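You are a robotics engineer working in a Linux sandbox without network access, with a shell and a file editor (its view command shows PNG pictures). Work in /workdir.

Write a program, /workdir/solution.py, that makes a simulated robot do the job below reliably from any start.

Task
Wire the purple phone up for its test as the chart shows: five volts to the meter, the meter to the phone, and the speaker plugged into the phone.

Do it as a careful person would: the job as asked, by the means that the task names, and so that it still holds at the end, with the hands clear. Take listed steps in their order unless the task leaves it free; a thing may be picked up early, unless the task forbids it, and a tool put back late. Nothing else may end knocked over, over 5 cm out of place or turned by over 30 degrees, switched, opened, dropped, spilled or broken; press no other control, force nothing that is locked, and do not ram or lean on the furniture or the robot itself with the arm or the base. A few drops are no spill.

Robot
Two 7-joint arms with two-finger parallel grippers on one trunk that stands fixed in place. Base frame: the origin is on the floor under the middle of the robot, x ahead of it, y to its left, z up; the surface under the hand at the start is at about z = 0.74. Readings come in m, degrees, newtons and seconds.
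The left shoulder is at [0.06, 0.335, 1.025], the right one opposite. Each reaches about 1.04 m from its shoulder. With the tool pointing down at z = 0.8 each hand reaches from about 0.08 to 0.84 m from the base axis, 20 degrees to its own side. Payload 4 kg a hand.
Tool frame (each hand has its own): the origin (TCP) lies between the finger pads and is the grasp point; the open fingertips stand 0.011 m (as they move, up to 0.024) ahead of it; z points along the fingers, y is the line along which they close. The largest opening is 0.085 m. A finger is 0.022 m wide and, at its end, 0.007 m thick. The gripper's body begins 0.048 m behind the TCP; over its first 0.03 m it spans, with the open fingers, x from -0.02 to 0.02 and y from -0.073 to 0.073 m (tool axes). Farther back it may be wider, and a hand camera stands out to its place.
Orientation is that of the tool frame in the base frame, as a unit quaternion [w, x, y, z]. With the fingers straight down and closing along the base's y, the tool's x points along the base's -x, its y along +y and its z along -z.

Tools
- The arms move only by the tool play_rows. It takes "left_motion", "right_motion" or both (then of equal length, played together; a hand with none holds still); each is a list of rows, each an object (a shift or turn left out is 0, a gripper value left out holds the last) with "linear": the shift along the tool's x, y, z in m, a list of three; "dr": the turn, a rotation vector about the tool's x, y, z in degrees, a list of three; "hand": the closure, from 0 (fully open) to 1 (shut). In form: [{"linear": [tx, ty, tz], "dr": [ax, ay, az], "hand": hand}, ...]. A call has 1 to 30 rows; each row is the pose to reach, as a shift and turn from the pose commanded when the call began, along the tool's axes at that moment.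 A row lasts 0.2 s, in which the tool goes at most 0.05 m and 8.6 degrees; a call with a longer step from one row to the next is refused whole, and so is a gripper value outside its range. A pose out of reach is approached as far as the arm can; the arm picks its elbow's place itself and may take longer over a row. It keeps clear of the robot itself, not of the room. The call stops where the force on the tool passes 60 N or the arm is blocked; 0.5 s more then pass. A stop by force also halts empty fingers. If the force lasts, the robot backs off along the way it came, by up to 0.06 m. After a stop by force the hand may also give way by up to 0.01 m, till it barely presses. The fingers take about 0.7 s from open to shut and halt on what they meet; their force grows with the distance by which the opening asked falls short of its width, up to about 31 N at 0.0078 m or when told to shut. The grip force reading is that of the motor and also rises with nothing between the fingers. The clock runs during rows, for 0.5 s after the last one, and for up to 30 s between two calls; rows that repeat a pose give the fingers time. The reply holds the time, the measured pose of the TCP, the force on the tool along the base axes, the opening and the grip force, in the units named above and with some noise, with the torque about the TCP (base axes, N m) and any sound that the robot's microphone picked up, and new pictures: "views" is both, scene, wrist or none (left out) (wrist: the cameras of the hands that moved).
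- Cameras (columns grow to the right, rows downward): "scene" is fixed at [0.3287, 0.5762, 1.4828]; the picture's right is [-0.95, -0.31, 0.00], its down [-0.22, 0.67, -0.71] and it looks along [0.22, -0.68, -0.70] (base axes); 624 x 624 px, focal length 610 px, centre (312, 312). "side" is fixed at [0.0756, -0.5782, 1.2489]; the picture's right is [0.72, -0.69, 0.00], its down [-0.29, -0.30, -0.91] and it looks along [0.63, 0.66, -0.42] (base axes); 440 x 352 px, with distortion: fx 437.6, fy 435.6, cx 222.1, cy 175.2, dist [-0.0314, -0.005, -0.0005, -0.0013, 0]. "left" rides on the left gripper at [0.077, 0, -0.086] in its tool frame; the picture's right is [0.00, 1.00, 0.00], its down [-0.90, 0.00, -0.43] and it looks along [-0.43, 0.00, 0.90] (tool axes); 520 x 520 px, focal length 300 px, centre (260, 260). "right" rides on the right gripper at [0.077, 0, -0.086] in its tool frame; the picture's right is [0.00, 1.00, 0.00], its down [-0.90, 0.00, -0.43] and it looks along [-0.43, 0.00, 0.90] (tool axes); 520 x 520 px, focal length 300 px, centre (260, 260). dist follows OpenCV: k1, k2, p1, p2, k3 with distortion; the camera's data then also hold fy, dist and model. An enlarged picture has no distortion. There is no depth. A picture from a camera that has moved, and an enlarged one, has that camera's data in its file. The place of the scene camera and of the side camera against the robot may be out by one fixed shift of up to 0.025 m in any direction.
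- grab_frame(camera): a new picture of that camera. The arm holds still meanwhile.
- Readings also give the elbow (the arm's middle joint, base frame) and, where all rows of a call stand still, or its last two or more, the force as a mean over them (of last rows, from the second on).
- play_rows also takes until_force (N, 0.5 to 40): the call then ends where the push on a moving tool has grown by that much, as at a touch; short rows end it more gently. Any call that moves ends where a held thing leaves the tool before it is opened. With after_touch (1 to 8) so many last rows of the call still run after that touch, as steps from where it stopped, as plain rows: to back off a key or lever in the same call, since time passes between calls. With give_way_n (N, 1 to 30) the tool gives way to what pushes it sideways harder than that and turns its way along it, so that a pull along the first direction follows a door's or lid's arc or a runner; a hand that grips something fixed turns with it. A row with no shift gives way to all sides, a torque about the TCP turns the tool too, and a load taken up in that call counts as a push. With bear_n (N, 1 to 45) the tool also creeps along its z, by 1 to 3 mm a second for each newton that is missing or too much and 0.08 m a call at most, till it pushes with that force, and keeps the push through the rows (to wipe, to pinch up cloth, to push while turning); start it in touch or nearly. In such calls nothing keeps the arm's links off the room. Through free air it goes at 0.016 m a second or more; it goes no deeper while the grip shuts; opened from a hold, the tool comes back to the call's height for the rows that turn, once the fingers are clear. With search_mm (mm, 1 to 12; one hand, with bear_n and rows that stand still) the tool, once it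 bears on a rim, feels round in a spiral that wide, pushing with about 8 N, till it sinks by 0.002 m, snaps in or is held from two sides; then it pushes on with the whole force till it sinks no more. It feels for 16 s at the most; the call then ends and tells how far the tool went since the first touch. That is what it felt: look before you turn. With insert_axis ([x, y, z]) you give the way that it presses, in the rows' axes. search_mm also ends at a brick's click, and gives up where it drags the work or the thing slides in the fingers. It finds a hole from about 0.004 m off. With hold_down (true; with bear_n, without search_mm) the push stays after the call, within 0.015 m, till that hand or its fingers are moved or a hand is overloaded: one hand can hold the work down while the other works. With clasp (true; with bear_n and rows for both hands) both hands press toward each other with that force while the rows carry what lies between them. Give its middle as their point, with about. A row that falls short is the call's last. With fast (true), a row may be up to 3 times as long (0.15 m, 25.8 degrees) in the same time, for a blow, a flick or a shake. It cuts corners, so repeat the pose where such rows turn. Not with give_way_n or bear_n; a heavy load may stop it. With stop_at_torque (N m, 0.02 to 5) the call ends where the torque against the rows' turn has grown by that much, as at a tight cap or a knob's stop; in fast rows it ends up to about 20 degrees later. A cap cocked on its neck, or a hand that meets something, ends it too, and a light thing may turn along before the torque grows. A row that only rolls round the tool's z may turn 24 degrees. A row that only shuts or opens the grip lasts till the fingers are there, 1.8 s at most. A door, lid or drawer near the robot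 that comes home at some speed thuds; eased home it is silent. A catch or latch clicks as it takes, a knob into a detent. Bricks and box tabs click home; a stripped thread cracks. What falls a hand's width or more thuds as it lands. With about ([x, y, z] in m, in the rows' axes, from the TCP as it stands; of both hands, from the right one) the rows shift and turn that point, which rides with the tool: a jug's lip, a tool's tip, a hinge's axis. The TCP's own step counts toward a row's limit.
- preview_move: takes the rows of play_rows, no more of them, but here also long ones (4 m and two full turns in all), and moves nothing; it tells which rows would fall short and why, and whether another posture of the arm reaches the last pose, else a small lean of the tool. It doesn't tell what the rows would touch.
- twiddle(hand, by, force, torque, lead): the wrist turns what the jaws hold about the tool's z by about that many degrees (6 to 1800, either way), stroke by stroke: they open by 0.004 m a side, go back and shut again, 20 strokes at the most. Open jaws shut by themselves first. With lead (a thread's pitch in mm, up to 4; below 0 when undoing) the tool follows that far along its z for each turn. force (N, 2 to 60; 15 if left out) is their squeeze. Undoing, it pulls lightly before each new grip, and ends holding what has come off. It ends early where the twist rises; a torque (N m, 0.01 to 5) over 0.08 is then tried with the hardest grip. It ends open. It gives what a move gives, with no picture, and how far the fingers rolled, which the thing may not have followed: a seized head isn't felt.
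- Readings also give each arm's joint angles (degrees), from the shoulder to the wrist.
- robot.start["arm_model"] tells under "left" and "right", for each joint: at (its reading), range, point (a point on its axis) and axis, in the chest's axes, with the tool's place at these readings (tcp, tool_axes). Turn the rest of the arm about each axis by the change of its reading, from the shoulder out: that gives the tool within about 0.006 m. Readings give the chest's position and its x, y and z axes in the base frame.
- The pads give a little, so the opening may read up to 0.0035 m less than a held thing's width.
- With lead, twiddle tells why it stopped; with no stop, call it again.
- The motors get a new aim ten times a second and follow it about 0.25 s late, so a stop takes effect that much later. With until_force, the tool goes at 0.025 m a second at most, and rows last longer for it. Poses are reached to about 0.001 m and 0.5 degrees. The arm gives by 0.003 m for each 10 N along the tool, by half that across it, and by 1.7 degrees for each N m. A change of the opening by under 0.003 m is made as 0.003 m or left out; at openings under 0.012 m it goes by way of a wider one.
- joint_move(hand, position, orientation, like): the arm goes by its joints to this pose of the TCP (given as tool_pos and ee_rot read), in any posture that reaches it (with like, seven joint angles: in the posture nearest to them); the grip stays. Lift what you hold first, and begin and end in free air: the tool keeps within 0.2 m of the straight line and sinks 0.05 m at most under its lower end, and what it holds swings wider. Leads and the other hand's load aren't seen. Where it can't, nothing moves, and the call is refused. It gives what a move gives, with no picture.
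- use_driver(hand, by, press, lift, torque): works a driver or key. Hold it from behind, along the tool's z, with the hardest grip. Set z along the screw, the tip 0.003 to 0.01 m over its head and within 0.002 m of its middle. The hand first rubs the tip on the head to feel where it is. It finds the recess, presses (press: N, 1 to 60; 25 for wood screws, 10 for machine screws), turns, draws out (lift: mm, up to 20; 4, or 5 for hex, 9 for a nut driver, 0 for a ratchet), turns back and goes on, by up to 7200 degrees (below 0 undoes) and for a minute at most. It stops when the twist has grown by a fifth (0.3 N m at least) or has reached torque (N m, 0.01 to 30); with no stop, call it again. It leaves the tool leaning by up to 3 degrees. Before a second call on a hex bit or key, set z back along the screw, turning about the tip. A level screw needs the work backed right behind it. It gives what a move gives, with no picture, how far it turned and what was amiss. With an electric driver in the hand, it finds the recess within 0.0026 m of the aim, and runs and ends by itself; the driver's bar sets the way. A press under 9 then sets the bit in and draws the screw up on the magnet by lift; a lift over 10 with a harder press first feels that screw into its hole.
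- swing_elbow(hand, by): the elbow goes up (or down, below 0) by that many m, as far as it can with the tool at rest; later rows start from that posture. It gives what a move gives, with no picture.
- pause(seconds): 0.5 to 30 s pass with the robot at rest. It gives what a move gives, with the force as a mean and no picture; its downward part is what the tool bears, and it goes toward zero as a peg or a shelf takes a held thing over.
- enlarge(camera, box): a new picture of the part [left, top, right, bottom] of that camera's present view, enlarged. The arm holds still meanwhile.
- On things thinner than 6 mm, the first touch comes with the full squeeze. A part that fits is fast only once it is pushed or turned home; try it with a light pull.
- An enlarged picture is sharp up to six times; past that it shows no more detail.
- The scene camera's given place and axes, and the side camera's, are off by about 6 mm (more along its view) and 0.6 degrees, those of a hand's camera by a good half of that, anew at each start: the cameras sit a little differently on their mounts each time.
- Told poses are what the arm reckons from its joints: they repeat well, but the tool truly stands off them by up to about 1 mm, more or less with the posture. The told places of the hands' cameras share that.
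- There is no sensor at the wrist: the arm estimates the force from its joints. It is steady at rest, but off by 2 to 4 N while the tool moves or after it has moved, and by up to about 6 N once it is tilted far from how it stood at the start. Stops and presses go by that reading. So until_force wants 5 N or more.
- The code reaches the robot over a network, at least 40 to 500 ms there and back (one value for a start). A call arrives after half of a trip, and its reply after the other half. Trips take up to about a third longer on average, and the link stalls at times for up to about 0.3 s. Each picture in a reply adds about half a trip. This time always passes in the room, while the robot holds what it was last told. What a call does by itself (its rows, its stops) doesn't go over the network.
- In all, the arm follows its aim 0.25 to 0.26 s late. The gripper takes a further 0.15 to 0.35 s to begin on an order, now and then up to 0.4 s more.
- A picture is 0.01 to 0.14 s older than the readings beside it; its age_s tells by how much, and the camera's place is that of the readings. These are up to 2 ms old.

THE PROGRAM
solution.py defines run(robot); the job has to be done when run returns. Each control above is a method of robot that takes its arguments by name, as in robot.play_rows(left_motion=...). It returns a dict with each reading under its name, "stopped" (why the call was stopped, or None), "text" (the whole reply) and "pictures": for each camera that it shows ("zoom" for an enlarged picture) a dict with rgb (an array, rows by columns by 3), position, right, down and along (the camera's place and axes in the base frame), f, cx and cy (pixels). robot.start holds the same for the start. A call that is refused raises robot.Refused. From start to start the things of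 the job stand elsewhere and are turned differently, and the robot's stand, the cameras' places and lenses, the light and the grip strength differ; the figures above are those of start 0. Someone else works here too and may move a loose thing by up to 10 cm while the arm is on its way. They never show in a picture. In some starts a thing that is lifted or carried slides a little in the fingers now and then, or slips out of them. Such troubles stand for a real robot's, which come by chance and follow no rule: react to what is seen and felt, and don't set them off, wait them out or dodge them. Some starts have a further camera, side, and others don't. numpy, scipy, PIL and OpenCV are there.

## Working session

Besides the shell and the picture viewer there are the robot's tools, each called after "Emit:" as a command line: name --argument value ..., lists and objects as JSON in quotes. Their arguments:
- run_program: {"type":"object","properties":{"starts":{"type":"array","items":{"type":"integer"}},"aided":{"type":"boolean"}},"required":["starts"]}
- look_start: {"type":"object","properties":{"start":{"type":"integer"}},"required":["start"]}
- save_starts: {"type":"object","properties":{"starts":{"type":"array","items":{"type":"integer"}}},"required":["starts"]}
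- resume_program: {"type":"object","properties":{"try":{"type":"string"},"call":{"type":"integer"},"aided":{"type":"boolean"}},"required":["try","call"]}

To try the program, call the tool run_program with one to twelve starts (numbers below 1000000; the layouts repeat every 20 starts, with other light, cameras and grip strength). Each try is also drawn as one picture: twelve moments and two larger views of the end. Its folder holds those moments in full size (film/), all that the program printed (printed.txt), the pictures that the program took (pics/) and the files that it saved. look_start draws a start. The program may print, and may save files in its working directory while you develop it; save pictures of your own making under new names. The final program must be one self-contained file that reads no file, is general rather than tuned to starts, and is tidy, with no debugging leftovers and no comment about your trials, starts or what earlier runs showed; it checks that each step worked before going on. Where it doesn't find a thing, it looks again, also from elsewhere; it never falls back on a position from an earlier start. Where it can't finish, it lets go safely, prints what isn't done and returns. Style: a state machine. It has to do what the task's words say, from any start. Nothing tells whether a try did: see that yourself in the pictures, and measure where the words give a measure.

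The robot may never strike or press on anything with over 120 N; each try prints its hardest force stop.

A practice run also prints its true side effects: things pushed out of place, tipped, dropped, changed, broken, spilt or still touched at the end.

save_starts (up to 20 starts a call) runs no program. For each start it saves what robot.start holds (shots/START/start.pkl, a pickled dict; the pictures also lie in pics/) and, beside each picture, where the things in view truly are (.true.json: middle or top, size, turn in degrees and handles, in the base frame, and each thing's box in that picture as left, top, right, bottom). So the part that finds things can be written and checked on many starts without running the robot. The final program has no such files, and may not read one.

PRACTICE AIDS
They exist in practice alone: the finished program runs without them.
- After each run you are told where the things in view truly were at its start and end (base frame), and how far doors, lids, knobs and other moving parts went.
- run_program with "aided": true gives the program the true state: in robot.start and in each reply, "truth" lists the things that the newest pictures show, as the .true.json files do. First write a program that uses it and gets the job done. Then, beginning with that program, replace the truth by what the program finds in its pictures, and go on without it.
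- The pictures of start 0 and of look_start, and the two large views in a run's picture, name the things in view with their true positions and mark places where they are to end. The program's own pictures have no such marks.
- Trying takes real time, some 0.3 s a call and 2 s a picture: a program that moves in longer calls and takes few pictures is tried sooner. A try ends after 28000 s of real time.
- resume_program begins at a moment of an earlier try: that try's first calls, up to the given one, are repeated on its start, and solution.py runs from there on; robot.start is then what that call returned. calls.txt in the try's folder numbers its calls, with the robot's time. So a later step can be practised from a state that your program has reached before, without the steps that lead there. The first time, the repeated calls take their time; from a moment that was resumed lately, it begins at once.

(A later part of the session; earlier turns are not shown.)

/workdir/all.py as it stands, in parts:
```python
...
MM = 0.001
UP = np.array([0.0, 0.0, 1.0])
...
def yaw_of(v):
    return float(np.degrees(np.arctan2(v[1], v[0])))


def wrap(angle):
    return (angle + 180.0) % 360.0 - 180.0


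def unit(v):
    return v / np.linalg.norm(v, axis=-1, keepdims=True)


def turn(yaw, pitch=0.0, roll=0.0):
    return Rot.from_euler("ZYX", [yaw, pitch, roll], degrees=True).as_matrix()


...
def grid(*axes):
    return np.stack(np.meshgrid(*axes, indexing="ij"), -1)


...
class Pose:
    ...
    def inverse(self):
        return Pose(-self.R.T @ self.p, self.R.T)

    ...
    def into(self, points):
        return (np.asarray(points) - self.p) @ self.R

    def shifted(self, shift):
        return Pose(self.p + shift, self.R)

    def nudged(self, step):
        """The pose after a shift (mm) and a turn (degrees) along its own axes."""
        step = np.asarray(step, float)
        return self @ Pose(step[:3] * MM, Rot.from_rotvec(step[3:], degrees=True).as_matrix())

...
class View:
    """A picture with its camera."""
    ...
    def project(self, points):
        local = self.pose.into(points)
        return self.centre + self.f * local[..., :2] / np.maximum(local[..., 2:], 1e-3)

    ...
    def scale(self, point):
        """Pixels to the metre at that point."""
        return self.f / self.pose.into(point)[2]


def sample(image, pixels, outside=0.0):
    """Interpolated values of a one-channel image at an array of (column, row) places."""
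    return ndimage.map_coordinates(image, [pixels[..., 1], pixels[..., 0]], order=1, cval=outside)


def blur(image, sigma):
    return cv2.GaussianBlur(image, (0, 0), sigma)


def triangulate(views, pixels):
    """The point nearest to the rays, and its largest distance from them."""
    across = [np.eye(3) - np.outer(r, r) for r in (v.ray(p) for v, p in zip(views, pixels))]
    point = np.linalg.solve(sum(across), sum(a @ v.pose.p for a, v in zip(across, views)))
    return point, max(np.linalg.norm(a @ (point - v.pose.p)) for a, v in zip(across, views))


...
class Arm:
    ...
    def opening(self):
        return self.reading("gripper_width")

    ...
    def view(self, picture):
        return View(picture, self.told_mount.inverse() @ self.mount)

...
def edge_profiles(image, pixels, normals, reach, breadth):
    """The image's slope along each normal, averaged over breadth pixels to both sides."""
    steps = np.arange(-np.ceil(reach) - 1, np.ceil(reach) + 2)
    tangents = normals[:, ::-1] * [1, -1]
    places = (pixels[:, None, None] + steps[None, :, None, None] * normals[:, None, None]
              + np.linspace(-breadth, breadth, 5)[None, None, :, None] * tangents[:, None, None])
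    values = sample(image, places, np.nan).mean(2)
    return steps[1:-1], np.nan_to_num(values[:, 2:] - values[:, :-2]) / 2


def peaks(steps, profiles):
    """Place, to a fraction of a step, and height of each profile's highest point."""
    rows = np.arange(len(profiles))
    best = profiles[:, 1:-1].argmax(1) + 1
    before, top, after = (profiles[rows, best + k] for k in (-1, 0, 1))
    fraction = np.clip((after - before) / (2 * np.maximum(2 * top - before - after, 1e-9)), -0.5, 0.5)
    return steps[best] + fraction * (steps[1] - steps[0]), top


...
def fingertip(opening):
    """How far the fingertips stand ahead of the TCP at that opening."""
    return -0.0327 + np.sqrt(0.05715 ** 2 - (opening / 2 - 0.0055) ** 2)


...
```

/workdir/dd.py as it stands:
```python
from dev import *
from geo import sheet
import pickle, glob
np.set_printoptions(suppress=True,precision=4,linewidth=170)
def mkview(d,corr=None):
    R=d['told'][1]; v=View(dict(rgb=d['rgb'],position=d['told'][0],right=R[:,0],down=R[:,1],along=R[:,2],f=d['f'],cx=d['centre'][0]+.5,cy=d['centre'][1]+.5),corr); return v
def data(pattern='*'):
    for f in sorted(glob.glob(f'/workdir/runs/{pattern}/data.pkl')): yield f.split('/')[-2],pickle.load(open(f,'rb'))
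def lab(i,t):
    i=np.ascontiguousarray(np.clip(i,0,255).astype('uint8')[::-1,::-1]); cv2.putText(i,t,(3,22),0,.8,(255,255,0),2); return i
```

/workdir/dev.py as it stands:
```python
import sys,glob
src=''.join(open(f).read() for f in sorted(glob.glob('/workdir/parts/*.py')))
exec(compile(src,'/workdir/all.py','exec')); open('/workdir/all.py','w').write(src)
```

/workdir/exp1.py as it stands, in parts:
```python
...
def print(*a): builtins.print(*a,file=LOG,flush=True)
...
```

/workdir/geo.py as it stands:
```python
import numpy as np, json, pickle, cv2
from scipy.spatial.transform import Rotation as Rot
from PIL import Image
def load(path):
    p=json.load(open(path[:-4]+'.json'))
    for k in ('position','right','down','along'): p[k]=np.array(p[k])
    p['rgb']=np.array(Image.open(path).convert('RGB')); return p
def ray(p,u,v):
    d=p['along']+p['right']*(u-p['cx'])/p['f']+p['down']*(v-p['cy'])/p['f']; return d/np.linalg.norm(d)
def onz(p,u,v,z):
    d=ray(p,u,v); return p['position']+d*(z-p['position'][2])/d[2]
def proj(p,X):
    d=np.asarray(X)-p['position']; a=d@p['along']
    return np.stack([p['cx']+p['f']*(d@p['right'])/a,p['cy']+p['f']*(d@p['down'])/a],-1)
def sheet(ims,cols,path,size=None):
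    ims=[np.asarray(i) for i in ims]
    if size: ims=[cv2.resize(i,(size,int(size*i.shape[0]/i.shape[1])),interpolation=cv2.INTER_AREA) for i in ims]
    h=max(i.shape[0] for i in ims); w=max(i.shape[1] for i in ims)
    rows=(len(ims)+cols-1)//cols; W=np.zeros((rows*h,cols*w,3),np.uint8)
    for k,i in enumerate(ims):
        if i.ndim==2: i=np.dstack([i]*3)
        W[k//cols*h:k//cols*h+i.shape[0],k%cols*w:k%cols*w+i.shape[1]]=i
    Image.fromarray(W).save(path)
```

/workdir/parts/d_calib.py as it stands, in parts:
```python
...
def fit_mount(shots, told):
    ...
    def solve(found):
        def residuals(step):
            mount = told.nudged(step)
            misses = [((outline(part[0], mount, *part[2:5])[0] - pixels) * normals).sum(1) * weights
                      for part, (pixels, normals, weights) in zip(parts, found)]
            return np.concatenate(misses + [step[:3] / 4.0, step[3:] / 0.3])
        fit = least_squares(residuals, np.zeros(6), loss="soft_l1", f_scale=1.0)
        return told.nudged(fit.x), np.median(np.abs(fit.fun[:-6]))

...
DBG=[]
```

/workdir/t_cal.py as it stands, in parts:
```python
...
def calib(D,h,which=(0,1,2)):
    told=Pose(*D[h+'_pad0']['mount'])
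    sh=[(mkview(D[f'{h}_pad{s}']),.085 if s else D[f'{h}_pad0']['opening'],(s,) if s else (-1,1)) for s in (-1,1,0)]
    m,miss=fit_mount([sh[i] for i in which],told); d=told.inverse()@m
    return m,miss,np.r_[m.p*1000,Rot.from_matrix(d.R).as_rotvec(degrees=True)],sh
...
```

View /workdir/v/a.png

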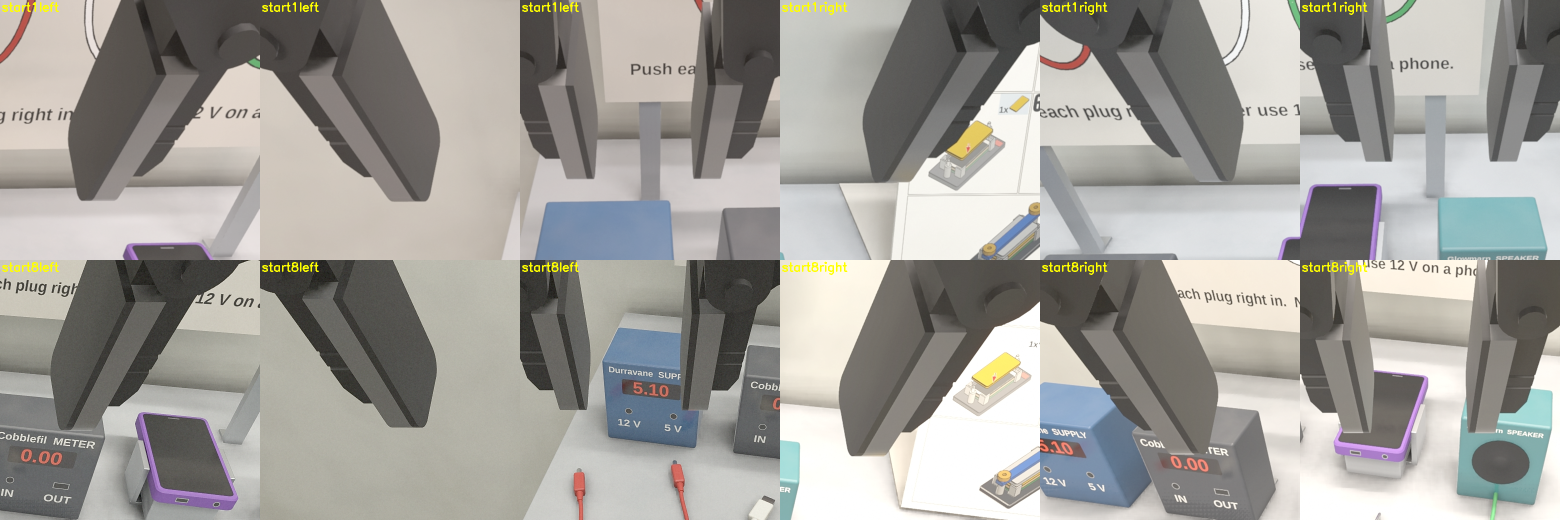

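```bash
cd /workdir && python - <<'E'
s=open('parts/d_calib.py').read()
s=s.replace("""            mount = told.nudged(step)
""","""            mount = told.shifted(step * MM)
""").replace("""misses + [step[:3] / 4.0, step[3:] / 0.3])
        fit = least_squares(residuals, np.zeros(6), loss="soft_l1", f_scale=1.0)
        return told.nudged(fit.x), np.median(np.abs(fit.fun[:-6]))""","""misses + [step / 4.0])
        fit = least_squares(residuals, np.zeros(3), loss="soft_l1", f_scale=1.0)
        return told.shifted(fit.x * MM), np.median(np.abs(fit.fun[:-3]))""")
open('parts/d_calib.py','w').write(s)
E
cat > t_cal2.py <<'E'
from t_cal import *
M=[]
for n,D in data('00[78]*'):
    for h in ('left','right'):
        told=D[h+'_pad0']['mount'][0]*1000
        a=calib(D,h,(0,1)); b=calib(D,h,(2,)); c=calib(D,h)
        M.append(np.r_[a[2][:3]-told,b[2][:3]-told,c[2][:3]-told]); print(n,h,M[-1].round(1),round(a[1],2),round(b[1],2),round(c[1],2))
M=np.array(M); print(M.mean(0).round(2),M.std(0).round(2)); print((M[:,:3]-M[:,3:6]).std(0))
for k,name in ((0,'open'),(1,'25')):
  for j in range(2 if k==0 else 1):
    r=np.array([d[j] for d in dev.DBG[k::3]]).reshape(len(M),-1,28)
    for s in range(r.shape[1]): print(name,np.median(r[:,s],0).round(2), np.median(np.abs(r[:,s]-np.median(r[:,s],0))).round(3))
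E
python t_cal2.py
```

```text
[np.float64(24.2), np.float64(24.4), np.float64(24.0), np.float64(10.9)]
007_start1 left [-3.7 -1.3  2.5 -4.  -1.3  1.3 -3.7 -1.3  2.7] 0.79 0.51 0.92
007_start1 right [1.8 3.1 1.2 1.5 3.  0.8 1.7 3.1 1. ] 0.9 0.26 0.88
007_start8 left [ 5.3 -3.8 -0.5  5.3 -3.9  2.4  5.3 -3.8  1.6] 0.68 0.86 0.92
007_start8 right [-1.2 -2.3  1.3 -1.  -2.4  1.1 -1.2 -2.4  1.3] 0.73 0.58 0.76
008_start10 left [-4.2  1.8  6.5  0.3  0.7  1.  -4.2  1.8  6.7] 0.83 0.35 0.73
008_start10 right [-1.4 -1.   3.1 -1.8 -1.   1.8 -1.5 -1.   3.3] 0.94 0.57 0.72
008_start11 left [0.4 1.1 1.1 0.3 1.  1.9 0.4 1.  1.6] 0.82 0.59 0.74
008_start11 right [ 0.6 -2.1  3.1  1.  -1.9  1.8  0.7 -2.   2.3] 0.66 0.35 0.75
008_start12 left [-1.8  2.2  2.8 -2.1  2.2  1.5 -1.8  2.2  1.2] 0.91 0.75 0.76
008_start12 right [ 2.4 -0.4  4.6  2.6 -0.3  4.6  2.4 -0.3  4.7] 0.75 0.47 0.54
008_start13 left [-1.   0.8  0.7 -0.9  0.7  0.8 -1.   0.8  0.8] 0.56 0.56 0.84
008_start13 right [0.5 2.8 1.7 0.9 2.8 3.2 0.6 2.8 1.7] 0.61 0.44 0.57
008_start18 left [-2.1 -0.3 -0.8 -1.7 -0.2 -0.9 -2.  -0.2 -0.5] 0.62 0.31 0.89
008_start18 right [ 4.7  1.1 -0.7  4.6  1.1  0.   4.6  1.1 -0.3] 0.65 0.46 0.59
008_start2 left [ 1.6  0.2 -3.8  1.3  0.2 -2.7  1.5  0.2 -3.1] 0.86 0.87 0.91
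008_start2 right [ 4.4 -3.5  1.5  4.5 -3.5  3.2  4.4 -3.5  1.6] 0.61 0.69 0.6
008_start3 left [-1.1  1.2  1.2 -0.5  1.1  1.5 -1.   1.2  1.8] 0.8 0.53 0.87
008_start3 right [-0.6  0.2 -3.2 -0.1  0.  -1.6 -0.5  0.1 -1.9] 0.68 0.66 1.16
008_start4 left [-0.2 -3.   4.4 -0.5 -3.2 -0.5 -0.3 -3.1  3.6] 0.92 0.49 0.89
008_start4 right [ 3.2 -0.9  5.7  3.1 -0.9  3.8  3.2 -0.9  5.8] 0.55 0.32 0.62
008_start5 left [-4.5  4.2 -1.8 -4.5  4.1 -1.7 -4.5  4.2 -1.7] 0.91 0.65 0.6
008_start5 right [ 3.9  1.4 -3.9  3.9  1.3 -2.6  3.9  1.4 -3.2] 0.78 0.52 0.8
008_start6 left [-0.2  0.3  3.4  0.1  0.3  1.7 -0.2  0.3  2.8] 0.63 0.39 0.46
008_start6 right [-1.3  5.6 -0.4 -1.1  5.7 -1.2 -1.4  5.6 -0.6] 0.95 0.71 1.1
008_start7 left [-5.5  2.   3.  -5.   2.   0.4 -5.4  2.   3. ] 0.66 0.4 0.87
008_start7 right [ 0.4 -1.7  4.1  0.5 -1.7 -0.3  0.4 -1.7  4.1] 0.73 0.6 0.76
008_start9 left [-1.4  1.   2.7 -1.5  1.1  1.2 -1.4  1.   2.9] 0.7 0.64 1.01
008_start9 right [ 2.8 -1.4 -1.5  2.8 -1.4 -1.3  2.8 -1.4 -1.4] 0.72 0.52 0.69
[0.06 0.26 1.36 0.3  0.21 0.75 0.06 0.25 1.49] [2.75 2.22 2.68 2.6  2.22 1.84 2.75 2.23 2.42]
[0.8513 0.2288 1.9599]
open [ 0.06  0.07  0.07  0.06  0.06  0.06  0.05  0.05  0.04  0.03  0.06  0.06  0.06  0.05  0.05  0.05  0.05  0.04  0.05 -0.01  0.06  0.05  0.08  0.06  0.08  0.09  0.06  0.07] 0.027
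open [ 0.05  0.05  0.06  0.06  0.06  0.06  0.05  0.05  0.05  0.05  0.07  0.06  0.05  0.05  0.05  0.04  0.04  0.03 -0.04  0.07 -0.03  0.06  0.07  0.08  0.12  0.09  0.1   0.12] 0.03
25 [ 0.07  0.08  0.07  0.07  0.07  0.07  0.06  0.06  0.04  0.05  0.05  0.05  0.04  0.04  0.05  0.04  0.03  0.03 -0.03  0.04 -0.02  0.03 -0.03  0.05 -0.01  0.03 -0.04  0.04] 0.028
25 [ 0.06  0.07  0.08  0.07  0.06  0.06  0.06  0.06  0.06  0.04  0.05  0.05  0.05  0.05  0.04  0.04  0.03  0.02  0.02  0.01  0.01  0.01  0.04  0.01  0.04 -0.    0.02  0.02] 0.033
```

```bash
cd /workdir && cat > parts/d_calib.py <<'E'


# ---------------------------------------------------------------- edges

def edge_profiles(image, pixels, normals, reach, breadth):
    """The image's slope along each normal, averaged over breadth pixels to both sides."""
    steps = np.arange(-np.ceil(reach) - 1, np.ceil(reach) + 2)
    tangents = normals[:, ::-1] * [1, -1]
    places = (pixels[:, None, None] + steps[None, :, None, None] * normals[:, None, None]
              + np.linspace(-breadth, breadth, 5)[None, None, :, None] * tangents[:, None, None])
    values = sample(image, places, np.nan).mean(2)
    return steps[1:-1], np.nan_to_num(values[:, 2:] - values[:, :-2]) / 2


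def peaks(steps, profiles):
    """Place, to a fraction of a step, and height of each profile's highest point."""
    rows = np.arange(len(profiles))
    best = profiles[:, 1:-1].argmax(1) + 1
    before, top, after = (profiles[rows, best + k] for k in (-1, 0, 1))
    fraction = np.clip((after - before) / (2 * np.maximum(2 * top - before - after, 1e-9)), -0.5, 0.5)
    return steps[best] + fraction * (steps[1] - steps[0]), top


# ---------------------------------------------------------------- the camera's place on the hand

PAD_HALF_WIDTH = 11 * MM
PAD_LENGTH = 37.5 * MM
PAD_FLANK = (1.5 * MM, 6.65 * MM)
FULL_OPENING = 0.085


def fingertip(opening):
    """How far the fingertips stand ahead of the TCP at that opening."""
    return -0.0327 + np.sqrt(0.05715 ** 2 - (opening / 2 - 0.0055) ** 2)


class PadPicture:
    """A picture of one fully open pad, whose light flank has a known place in the tool frame."""

    def __init__(self, view, side):
        self.view = view
        self.image = np.log(blur(view.rgb.mean(2), 1.5) + 12)
        tip = fingertip(FULL_OPENING)
        inner, outer = (side * (FULL_OPENING / 2 + y) for y in PAD_FLANK)
        edges = []
        for z in np.linspace(tip - PAD_LENGTH + 2 * MM, tip - 5 * MM, 10):
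            edges.append(([PAD_HALF_WIDTH, inner, z], [0, -side, 0], [0, 0, 1], True))
        for z in np.linspace(tip - PAD_LENGTH + 2 * MM, tip - 17 * MM, 8):
            edges.append(([PAD_HALF_WIDTH, outer, z], [0, side, 0], [0, 0, 1], True))
        for y in np.linspace(inner, outer, 7)[1:-1]:
            edges.append(([PAD_HALF_WIDTH, y, tip - PAD_LENGTH], [0, 0, -1], [0, 1, 0], False))
            edges.append(([PAD_HALF_WIDTH, y, tip - 1.5 * MM], [0, 0, 1], [0, 1, 0], False))
        self.points, self.outward, self.along, self.darkens = (np.array(column) for column in zip(*edges))

    def outline(self, mount):
        """Where the flank's edges would show with the camera at mount, and their outward normals."""
        self.view.pose = mount
        pixels = self.view.project(self.points)
        normals = unit(self.view.project(self.points + self.along * MM) - pixels)[:, ::-1] * [1, -1]
        outward = self.view.project(self.points + self.outward * MM) - pixels
        return pixels, normals * np.sign((outward * normals).sum(1))[:, None]

    def search(self, mount):
        """The edges as found by sliding the whole outline over the picture."""
        pixels, normals = self.outline(mount)
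        slope = np.gradient(blur(self.image, 2.0))[::-1]
        shifts = grid(*[np.arange(-1, 1, 0.02) * self.view.scale(self.points[0]) * 10 * MM] * 2).reshape(-1, 1, 2)
        falls = -sum(sample(slope[k], pixels + shifts) * normals[:, k] for k in (0, 1))
        score = np.minimum(np.where(self.darkens, falls, np.abs(falls)), 0.04).sum(1)
        return pixels + shifts[score.argmax(), 0], normals, np.full(len(pixels), 0.3)

    def measure(self, mount, reach):
        """The edges as found one by one within reach pixels, with weights."""
        pixels, normals = self.outline(mount)
        steps, slopes = edge_profiles(self.image, pixels, normals, reach, 3.0)
        offsets, heights = peaks(steps, np.where(self.darkens[:, None], -slopes, np.abs(slopes)))
        return pixels + offsets[:, None] * normals, normals, np.clip(heights / 0.03, 0, 1)


def fit_mount(pads, told):
    """The camera's true place in the tool frame, from pictures of both pads, or None."""
    def misses(shift):
        mount = told.shifted(shift * MM)
        return np.concatenate([((pad.outline(mount)[0] - pixels) * normals).sum(1) * weights
                               for pad, (pixels, normals, weights) in zip(pads, found)] + [shift / 4.0])

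    found = [pad.search(told) for pad in pads]
    for reach in (10, 5, 3, 3):
        fit = least_squares(misses, np.zeros(3), loss="soft_l1")
        found = [pad.measure(told.shifted(fit.x * MM), reach) for pad in pads]
    clear = min(weights[pad.darkens].mean() for pad, (_, _, weights) in zip(pads, found))
    if clear < 0.4 or np.median(np.abs(fit.fun)) > 1.5 or np.linalg.norm(fit.x) > 13:
        return None
    return told.shifted(fit.x * MM)
E
cat >> dd.py <<'E'
def mounts(D):
    out={}
    for h in ('left','right'):
        told=Pose(*D[h+'_pad0']['mount']); m=fit_mount([PadPicture(mkview(D[f'{h}_pad{s}']),s) for s in (-1,1)],told)
        out[h]=None if m is None else told.inverse()@m
    return out
def views(D,C,*keys): return [mkview(D[k],C[D[k]['arm']]) for k in keys]
E
python - <<'E'
from dd import *
ims=[]
for n,D in data('00[78]*'):
    C=mounts(D); print(n,[None if c is None else (c.p*1000).round(1) for c in C.values()])
    if n[9:] in ('1','8','10','18'):
        for k in ('supply_0','supply_1','meter_0','meter_1','phone_0','phone_1'): ims.append(lab(D[k]['rgb'],n[4:]))
sheet(ims,6,'v/a.png',310)
E
```

```text
007_start1 [array([-1.3,  2.2,  3.9]), array([ 3.1, -2. , -0. ])]
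007_start8 [array([-3.8, -4.6, -2.7]), array([-2.3,  0.6,  1.7])]
008_start10 [array([1.8, 1.4, 6.8]), array([-1. , -0.1,  3.4])]
008_start11 [array([ 1.1, -0.8,  0.8]), array([-2.1, -2. ,  2.6])]
008_start12 [array([2.2, 0.4, 3.3]), array([-0.4, -4.1,  3.1])]
008_start13 [array([0.8, 0.6, 1.1]), array([ 2.8, -1.2,  1.3])]
008_start18 [array([-0.3,  2.2,  0.1]), array([ 1.1, -3.9, -2.7])]
008_start2 [array([ 0.2,  0.2, -4. ]), array([-3.5, -4.6, -0.5])]
008_start3 [array([1.2, 0.6, 1.2]), array([ 0.1,  1.9, -2.7])]
008_start4 [array([-3. , -1.7,  4.1]), array([-0.9, -5.3,  3.8])]
008_start5 [array([4.2, 4.8, 0.3]), array([ 1.4, -1.8, -5.2])]
008_start6 [array([ 0.3, -1.3,  3.1]), array([5.5, 1.4, 0.2])]
008_start7 [array([2. , 3.7, 5. ]), array([-1.7, -2.1,  3.5])]
008_start9 [array([1. , 0.1, 3.1]), array([-1.4, -1.8, -2.6])]
```

View /workdir/v/a.png

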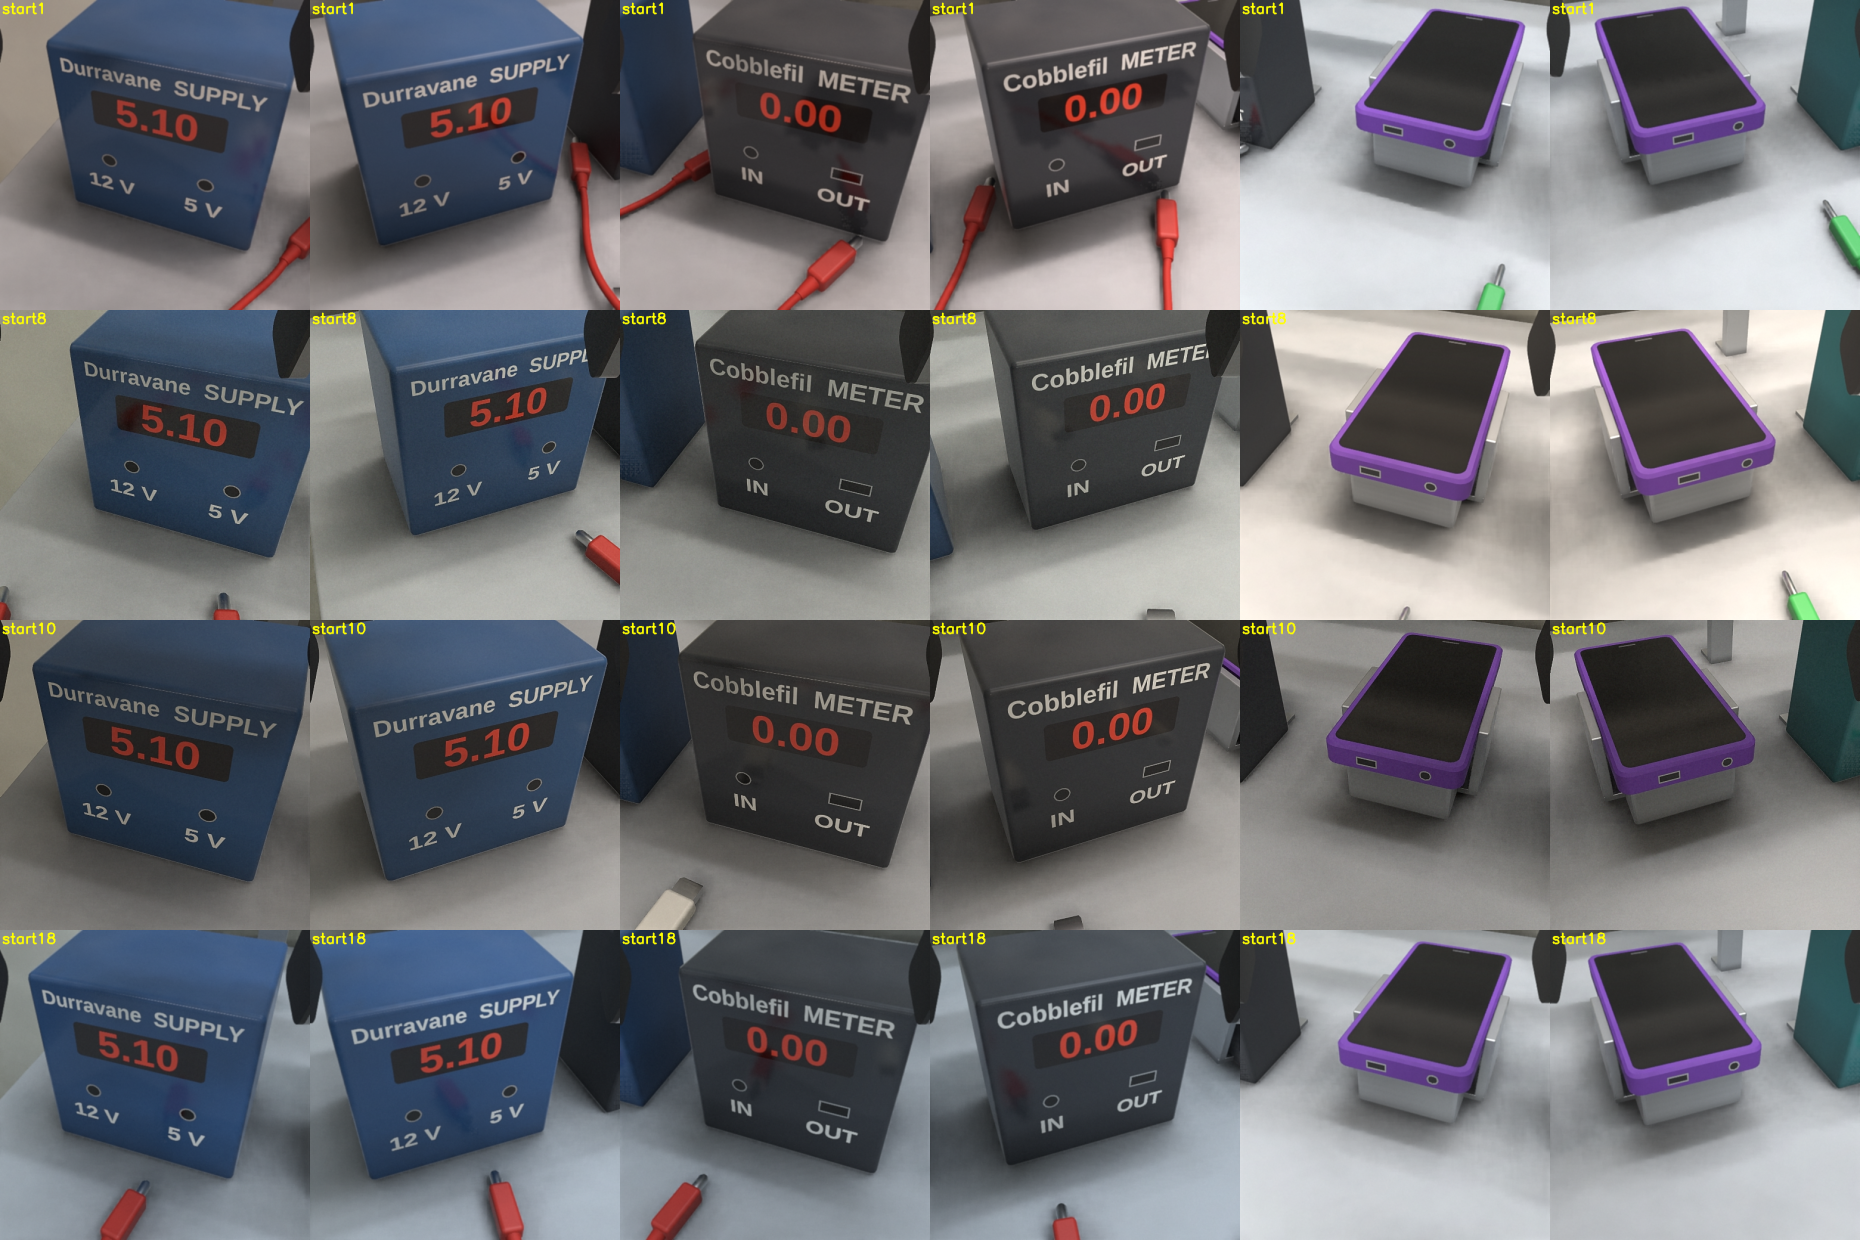

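```bash
cd /workdir && cat > parts/e_sockets.py <<'E'


# ---------------------------------------------------------------- devices and their sockets

RIMS = {"barrel": (7.3, 7.3, True), "wide": (14.2, 6.6, False), "narrow": (10.4, 4.7, False), "jack": (5.4, 5.4, True)}
SOCKET_HEIGHT = 43.3 * MM
FACE_PIXEL = 0.25 * MM


@dataclass
class Device:
    """A device's shape; its pose lies between its sockets, with x into its face and y to the left."""
    name: str
    rims: tuple
    spacing: float
    low: tuple
    high: tuple
    pose: Pose = None

    def socket(self, side):
        return self.pose @ Pose(np.array([0.0, side * self.spacing / 2, 0.0]), np.eye(3))


def face_points(pose, half_width, half_height):
    """The points of a face as a picture taken square on would hold them."""
    rows, columns = (np.arange(-half, half, FACE_PIXEL) for half in (half_height, half_width))
    down, right = np.moveaxis(grid(rows, columns), -1, 0)
    return pose.out(np.stack([np.zeros_like(down), -right, -down], -1))


def light_lines(view, points, width):
    """How much lighter than their surroundings the strokes up to that width are at those points."""
    grey = sample(blur(view.rgb[..., 1:].mean(2), 0.7), view.project(points)).astype(np.float32)
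    size = int(width / FACE_PIXEL) | 1
    return cv2.morphologyEx(np.log(grey + 25), cv2.MORPH_TOPHAT, cv2.getStructuringElement(cv2.MORPH_ELLIPSE, (size, size)))


def rim_likeness(lines, rim):
    """For each place, how much the lines around it look like that socket's rim, up to 1."""
    width, height, is_round = RIMS[rim]
    reach = [int((size / 2 + 3) * MM / FACE_PIXEL) for size in (height, width)]
    place = np.abs(grid(*(np.arange(-r, r + 1) for r in reach))) * FACE_PIXEL / MM
    gap = np.linalg.norm(place, axis=-1) - width / 2 if is_round else (place - [height / 2, width / 2]).max(-1)
    pattern = np.exp(-0.5 * (gap / 0.5) ** 2).astype(np.float32)
    pattern = (pattern - pattern.mean()) / pattern.std()
    size = pattern.shape[::-1]
    spread = np.sqrt(np.maximum(cv2.blur(lines ** 2, size) - cv2.blur(lines, size) ** 2, 0))
    return cv2.filter2D(lines, -1, pattern / pattern.size) / (spread + 0.01)


def socket_pixels(view, device, pose, reach, slack):
    """Where the left and right sockets show, supposing the face is near pose, and how surely."""
    points = face_points(pose, device.spacing / 2 + reach + 12 * MM, reach + 8 * MM)
    lines = light_lines(view, points, 2.5 * MM)
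    left, right = (rim_likeness(lines, rim) for rim in device.rims)
    apart, play = int(round(device.spacing / FACE_PIXEL)), int(slack / FACE_PIXEL)
    partner = cv2.dilate(right, np.ones((2 * play + 1, 2 * play + 1), np.uint8))[:, apart:]
    both = np.minimum(left[:, :-apart], partner) + 0.3 * (left[:, :-apart] + partner)
    row, column = np.unravel_index(both.argmax(), both.shape)
    near = np.zeros_like(right)
    near[max(row - play, 0):row + play + 1, max(column + apart - play, 0):column + apart + play + 1] = 1
    places = [(row, column), np.unravel_index((right * near).argmax(), right.shape)]
    return [view.project(points[place]) for place in places], min(left[places[0]], right[places[1]])


def locate_face(views, device, guess):
    """The device's pose from pictures of its face, or None where they don't agree on it."""
    pose = guess
    for reach, slack in ((45 * MM, 5 * MM), (6 * MM, 2 * MM), (4 * MM, 1.5 * MM)):
        pixels, likeness = zip(*(socket_pixels(view, device, pose, reach, slack) for view in views))
        (left, left_miss), (right, right_miss) = (triangulate(views, column) for column in zip(*pixels))
        pose = Pose((left + right) / 2, turn(yaw_of(left - right) - 90))
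        if np.linalg.norm(pose.p - guess.p) > 0.08 or abs(wrap(pose.yaw - guess.yaw)) > 25:
            return None
    DBG.append((min(likeness), max(left_miss, right_miss)/MM, np.linalg.norm(left - right)/MM, (left[2]-right[2])/MM))
    if min(likeness) < 0.45 or max(left_miss, right_miss) > 2 * MM or abs(np.linalg.norm(left - right) - device.spacing) > 2 * MM:
        return None
    return pose


def label_width(view, socket):
    """How wide the writing under a socket is."""
    lines = light_lines(view, face_points(socket.shifted(-17 * MM * UP), 20 * MM, 6 * MM), 3 * MM)
    written = np.flatnonzero((lines > 0.5 * np.percentile(lines, 99)).sum(0) >= 3)
    return np.ptp(written) * FACE_PIXEL if len(written) else 0.0
DBG=[]
E
cat > t_sock.py <<'E'
from dd import *
import dev,time
DEV=lambda:dict(supply=Device('supply',('barrel','barrel'),.048,0,0),meter=Device('meter',('barrel','wide'),.048,0,0),phone=Device('phone',('narrow','jack'),.030,0,0))
if __name__=='__main__':
  Z=[]
  for n,D in data('00[78]*'):
    C=mounts(D)
    for k,d in DEV().items():
        if k+'_1' not in D: continue
        V=views(D,C,k+'_0',k+'_1'); g=Pose(D[k+'_0']['F'],turn(D[k+'_0']['yaw'])); t=time.time()
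        p=d.pose=locate_face(V,d,g)
        if p is None: print(n,k,'NONE',np.round(dev.DBG[-1],2)); continue
        Z.append(p.p[2]); extra=''
        if k=='supply': extra=[round(label_width(v,d.socket(s))*1000) for v in V for s in (1,-1)]
        print(n[4:],k,(g.into(p.p)*1000).round(1),round(p.yaw-g.yaw,1),np.round(dev.DBG[-1],2),round(time.time()-t,1),extra)
  print(np.mean(Z),np.std(Z))
  print([ (t['name'],t.keys()) for t in D['left_over']['truth']][:2], [t['name'] for t in D['meter_0']['truth']])
E
python t_sock.py
```

```text
start1 supply [-5.5 -3.2 -3.2] -0.8 [ 0.75  0.26 47.96 -0.37] 0.2 [24, 18, 24, 18]
start1 meter [  3.2 -12.   -3.4] -1.0 [ 0.88  0.09 47.87 -0.31] 0.2 
start1 phone [14.3 -6.1 -1.3] -1.3 [ 0.83  0.19 30.08 -0.27] 0.1 
start8 supply [-11.1 -21.1   0.9] 0.0 [ 0.72  0.26 47.61 -0.1 ] 0.2 [24, 18, 24, 18]
start8 meter [ -8.7 -21.8   0.9] -0.0 [ 0.81  0.09 47.52 -0.12] 0.2 
start8 phone [-5.2 -7.5 -1.9] 0.5 [ 0.82  0.09 29.95  0.2 ] 0.1 
start10 supply [-16.1  -3.4   0.2] 1.3 [ 0.71  0.   47.58  0.1 ] 0.2 [24, 18, 24, 18]
start10 meter [-6.1 -9.5  1. ] 1.0 [ 0.82  0.09 47.54 -0.02] 0.2 
start10 phone [ 5.4 -0.2 -1.2] 1.6 [ 0.75  0.09 30.    0.29] 0.1 
start11 supply [-11.    5.7  -1.9] 0.5 [ 0.72  0.09 48.   -0.19] 0.2 [24, 18, 24, 18]
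start11 meter [-4.7 -7.6 -2.2] 0.5 [ 0.88  0.   48.   -0.25] 0.2 
start11 phone [ 1.9 -7.2 -0.8] 1.5 [ 0.8   0.27 29.8   0.19] 0.1 
start12 supply [-17.3 -23.7  -2.1] 0.2 [ 0.72  0.   48.   -0.  ] 0.2 [24, 18, 24, 18]
start12 meter [ -9.4 -22.3  -1.9] 0.5 [ 0.82  0.17 47.96  0.21] 0.2 
start12 phone [-0.  -5.  -0.3] 0.0 [ 0.79  0.   30.   -0.25] 0.1 
start13 supply [-12.1  -3.7  -1.7] -0.1 [ 0.71  0.08 47.5   0.18] 0.2 [24, 18, 24, 18]
start13 meter [ -1.9 -13.1  -2. ] 0.2 [ 0.88  0.09 47.49  0.44] 0.2 
start13 phone [ 9.7 -8.7 -0.3] 0.5 [ 0.82  0.09 29.94  0.3 ] 0.1 
start18 supply [-8.8  3.5 -1.8] -0.1 [ 0.77  0.08 47.75  0.18] 0.2 [24, 18, 24, 18]
start18 meter [-2.4 -6.4 -2.2] -0.6 [ 0.9   0.26 47.78 -0.27] 0.2 
start18 phone [ 5.4 -2.4 -2.2] -0.5 [ 0.82  0.28 29.98 -0.21] 0.1 
start2 supply [-13.   -4.   -1.3] -0.7 [ 0.73  0.08 47.51  0.31] 0.2 [24, 18, 24, 18]
start2 meter [ -7.5 -12.5  -2.1] -0.4 [ 0.85  0.17 47.98  0.38] 0.2 
start2 phone [-1.9 -6.5 -0.1] -0.8 [ 0.78  0.09 30.02  0.1 ] 0.1 
start3 supply [-16.8 -12.5  -1.4] 1.7 [ 0.68  0.   47.87  0.84] 0.2 [24, 18, 24, 18]
start3 meter [ -4.4 -16.9  -1.7] 1.4 [ 0.84  0.09 47.97  0.45] 0.2 
start3 phone [ 9.4 -7.8  0. ] 0.2 [ 0.75  0.09 29.89 -0.05] 0.1 
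start4 supply [-19.  -22.2  -2.1] 0.1 [ 0.69  0.16 47.95  0.31] 0.2 [24, 18, 24, 18]
start4 meter [-10.1 -21.2  -2.1] 0.4 [ 0.82  0.26 48.07  0.56] 0.2 
start4 phone [-0.3 -5.2 -1. ] -0.2 [ 0.82  0.09 30.   -0.28] 0.2 
start5 supply [-4.3  2.  -2.2] -1.6 [ 0.7   0.08 48.19 -0.18] 0.2 [25, 18, 25, 18]
start5 meter [ 5.1 -7.  -1.9] -1.3 [ 0.84  0.   48.    0.  ] 0.2 
start5 phone [17.2 -1.5 -1.7] -1.5 [ 0.81  0.19 29.75 -0.06] 0.1 
008_start6 supply NONE [ 0.3   0.16 46.   -3.13]
start6 meter [ -7.5 -11.5  -1.1] 1.1 [ 0.86  0.17 47.53 -0.05] 0.2 
start6 phone [ 2.5 -3.2 -1.4] 1.2 [ 0.81  0.09 30.09 -0.29] 0.1 
start7 supply [-7.8  8.4 -1.3] -1.6 [ 0.74  0.17 47.48 -0.37] 0.2 [24, 18, 24, 18]
start7 meter [-3.2 -5.3 -1.6] -1.7 [ 0.85  0.17 47.58 -0.38] 0.2 
start7 phone [ 1.6 -3.9 -0.5] -0.9 [ 0.81  0.09 30.    0.21] 0.1 
start9 supply [-11.1  -0.3  -1.3] 0.1 [ 0.71  0.   47.81 -0.34] 0.2 [24, 18, 24, 18]
start9 meter [-3.7 -8.9 -1.1] 0.3 [ 0.84  0.09 47.76 -0.19] 0.2 
start9 phone [ 4.9 -1.8 -2.3] -0.2 [ 0.79  0.09 29.98 -0.39] 0.2 
0.7816409512204632 0.000998075847175066
[('red lead', dict_keys(['name', 'centre', 'corners', 'top_z'])), ('red barrel plug', dict_keys(['name', 'centre', 'size', 'yaw', 'tilt', 'foot_top_z']))] ['red lead', 'red barrel plug', 'red barrel plug', 'white lead', 'wide white plug', 'narrow white plug', 'green lead', 'green jack plug', 'yellow foam pad', 'green rubber bed', 'silver pressure plate', 'gold phone body', 'screen press']
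```

```bash
cd /workdir && sed -i 's/^PAD_LENGTH = 37.5 \* MM/PAD_LENGTH = 37.5 * MM/; s/        tip = fingertip(FULL_OPENING)$/        tip = fingertip(FULL_OPENING) - 1.2 * MM/' parts/d_calib.py && python - <<'E'
from t_sock import *
for n,D in data('008_start6'):
    C=mounts(D); V=views(D,C,'supply_0','supply_1'); g=Pose(D['supply_0']['F'],turn(D['supply_0']['yaw']))
    ims=[]
    for v in V:
        P=face_points(g,.081,.053); L=light_lines(v,P,.0025)
        ims+= [lab(v.rgb,''),np.clip(L*400,0,255).astype('uint8'),np.clip(rim_likeness(L,'barrel')*300,0,255).astype('uint8')]
    sheet(ims,3,'v/a.png',500)
E
```

```text
(no output)
```

View /workdir/v/a.png

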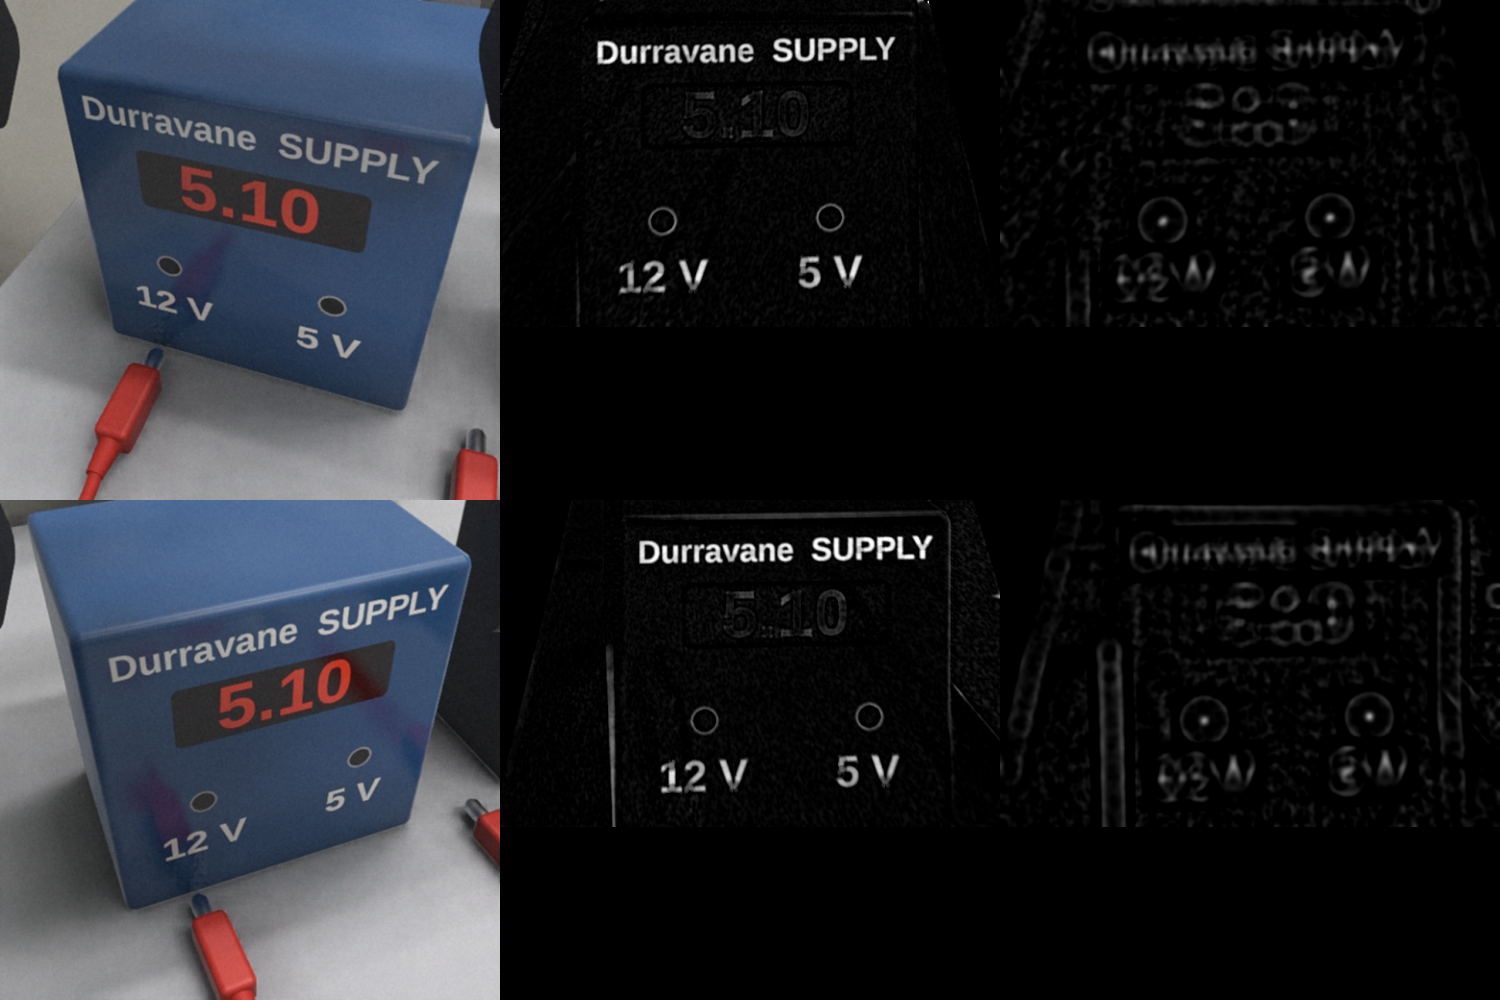

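```bash
cd /workdir && python - <<'E'
s=open('parts/e_sockets.py').read()
a=s.index('def locate_face'); b=s.index('def label_width')
s=s[:a]+'''def locate_face(views, device, guess):
    """The device's pose from pictures of its face, or None where they don't agree on it."""
    tries = [guess.nudged([depth, 0, 0, 0, 0, 0]) for depth in (-30, -15, 0, 15, 30)]
    for reach, slack in ((45 * MM, 4 * MM), (6 * MM, 2 * MM), (4 * MM, 1.5 * MM)):
        pixels, likeness = zip(*(max((socket_pixels(view, device, pose, reach, slack) for pose in tries),
                                     key=lambda found: found[1]) for view in views))
        (left, left_miss), (right, right_miss) = (triangulate(views, column) for column in zip(*pixels))
        tries = [Pose((left + right) / 2, turn(yaw_of(left - right) - 90))]
        if np.linalg.norm(tries[0].p - guess.p) > 0.08 or abs(wrap(tries[0].yaw - guess.yaw)) > 25:
            return None
    DBG.append((min(likeness), max(left_miss, right_miss)/MM, np.linalg.norm(left - right)/MM, (left[2]-right[2])/MM))
    agree = max(left_miss, right_miss, abs(np.linalg.norm(left - right) - device.spacing)) < 2 * MM
    return tries[0] if agree and min(likeness) > 0.45 else None


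'''+s[b:]
open('parts/e_sockets.py','w').write(s)
E
python t_sock.py | awk '{print}' | cut -c1-110 | (grep -E "NONE|start6|^0\.") ; python - <<'E'
import pickle,glob,json
from dd import *
D=next(data('007_start1'))[1]
for t in D['left_over']['truth'][:8]: print({k:(v if k!='corners' else len(v)) for k,v in t.items()})
print(open('/workdir/shots/1/pics/'+[f for f in __import__('os').listdir('/workdir/shots/1/pics') if 'scene.true' in f][0]).read()[:600])
E
```

```text
start6 supply [-16.1  -4.7  -0.3] 1.1 [ 0.72  0.08 47.52 -0.1 ] 0.7 [24, 18, 24, 18]
start6 meter [ -7.5 -11.5  -0.8] 1.1 [ 0.86  0.17 47.8  -0.21] 0.6 
start6 phone [ 2.5 -3.4 -0.7] 1.1 [ 0.81  0.09 30.   -0.29] 0.5 
0.78225379902991 0.0008350100691778523
{'name': 'red lead', 'centre': [0.482, 0.136, 0.746], 'corners': 4, 'top_z': 0.752}
{'name': 'red barrel plug', 'centre': [0.572, 0.147, 0.745], 'size': [0.011, 0.011, 0.046], 'yaw': -115.0, 'tilt': 90, 'foot_top_z': [0.74, 0.751]}
{'name': 'red barrel plug', 'centre': [0.53, 0.056, 0.745], 'size': [0.011, 0.011, 0.046], 'yaw': -115.0, 'tilt': 90, 'foot_top_z': [0.74, 0.751]}
{'name': 'white lead', 'centre': [0.378, 0.154, 0.742], 'corners': 4, 'top_z': 0.744}
{'name': 'wide white plug', 'centre': [0.471, 0.177, 0.744], 'size': [0.016, 0.009, 0.045], 'yaw': -109.0, 'tilt': 90, 'foot_top_z': [0.74, 0.749]}
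{'name': 'narrow white plug', 'centre': [0.434, 0.079, 0.744], 'size': [0.012, 0.008, 0.042], 'yaw': -109.0, 'tilt': 90, 'foot_top_z': [0.74, 0.748]}
{'name': 'green lead', 'centre': [0.447, -0.164, 0.743], 'corners': 4, 'top_z': 0.752}
{'name': 'green jack plug', 'centre': [0.499, -0.117, 0.745], 'size': [0.01, 0.01, 0.05], 'yaw': -94.0, 'tilt': 90, 'foot_top_z': [0.74, 0.749]}
{"time_s": 0.0, "things": [{"name": "red lead", "centre": [0.482, 0.136, 0.746], "corners": [[0.448, 0.108, 0.743], [0.511, 0.065, 0.745], [0.554, 0.156, 0.745], [0.473, 0.179, 0.752]], "top_z": 0.752, "box": [246, 327, 310, 376]}, {"name": "red barrel plug", "centre": [0.572, 0.147, 0.745], "size": [0.011, 0.011, 0.046], "yaw": -115.0, "tilt": 90, "foot_top_z": [0.74, 0.751], "box": [310, 327, 317, 335]}, {"name": "red barrel plug", "centre": [0.53, 0.056, 0.745], "size": [0.011, 0.011, 0.046], "yaw": -115.0, "tilt": 90, "foot_top_z": [0.74, 0.751], "box": [305, 369, 336, 379]}, {"name": "whi
```

```bash
cd /workdir && python - <<'E'
from dd import *
ims=[]
for s in range(20):
    S=pickle.load(open(f'shots/{s}/start.pkl','rb'))
    v=View(S['pictures']['scene'])
    g=grid(np.arange(.80,.28,-.0015),np.arange(.42,-.30,-.0015)); P=np.dstack([g,np.full(g.shape[:2],.742)])
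    u=v.project(P).astype('float32'); im=cv2.remap(v.rgb,u[...,0],u[...,1],cv2.INTER_LINEAR).clip(0,255).astype('uint8')
    cv2.putText(im,str(s),(3,22),0,.8,(255,255,0),2); ims.append(im)
sheet(ims,4,'v/a.png')
E
```

```text
(no output)
```

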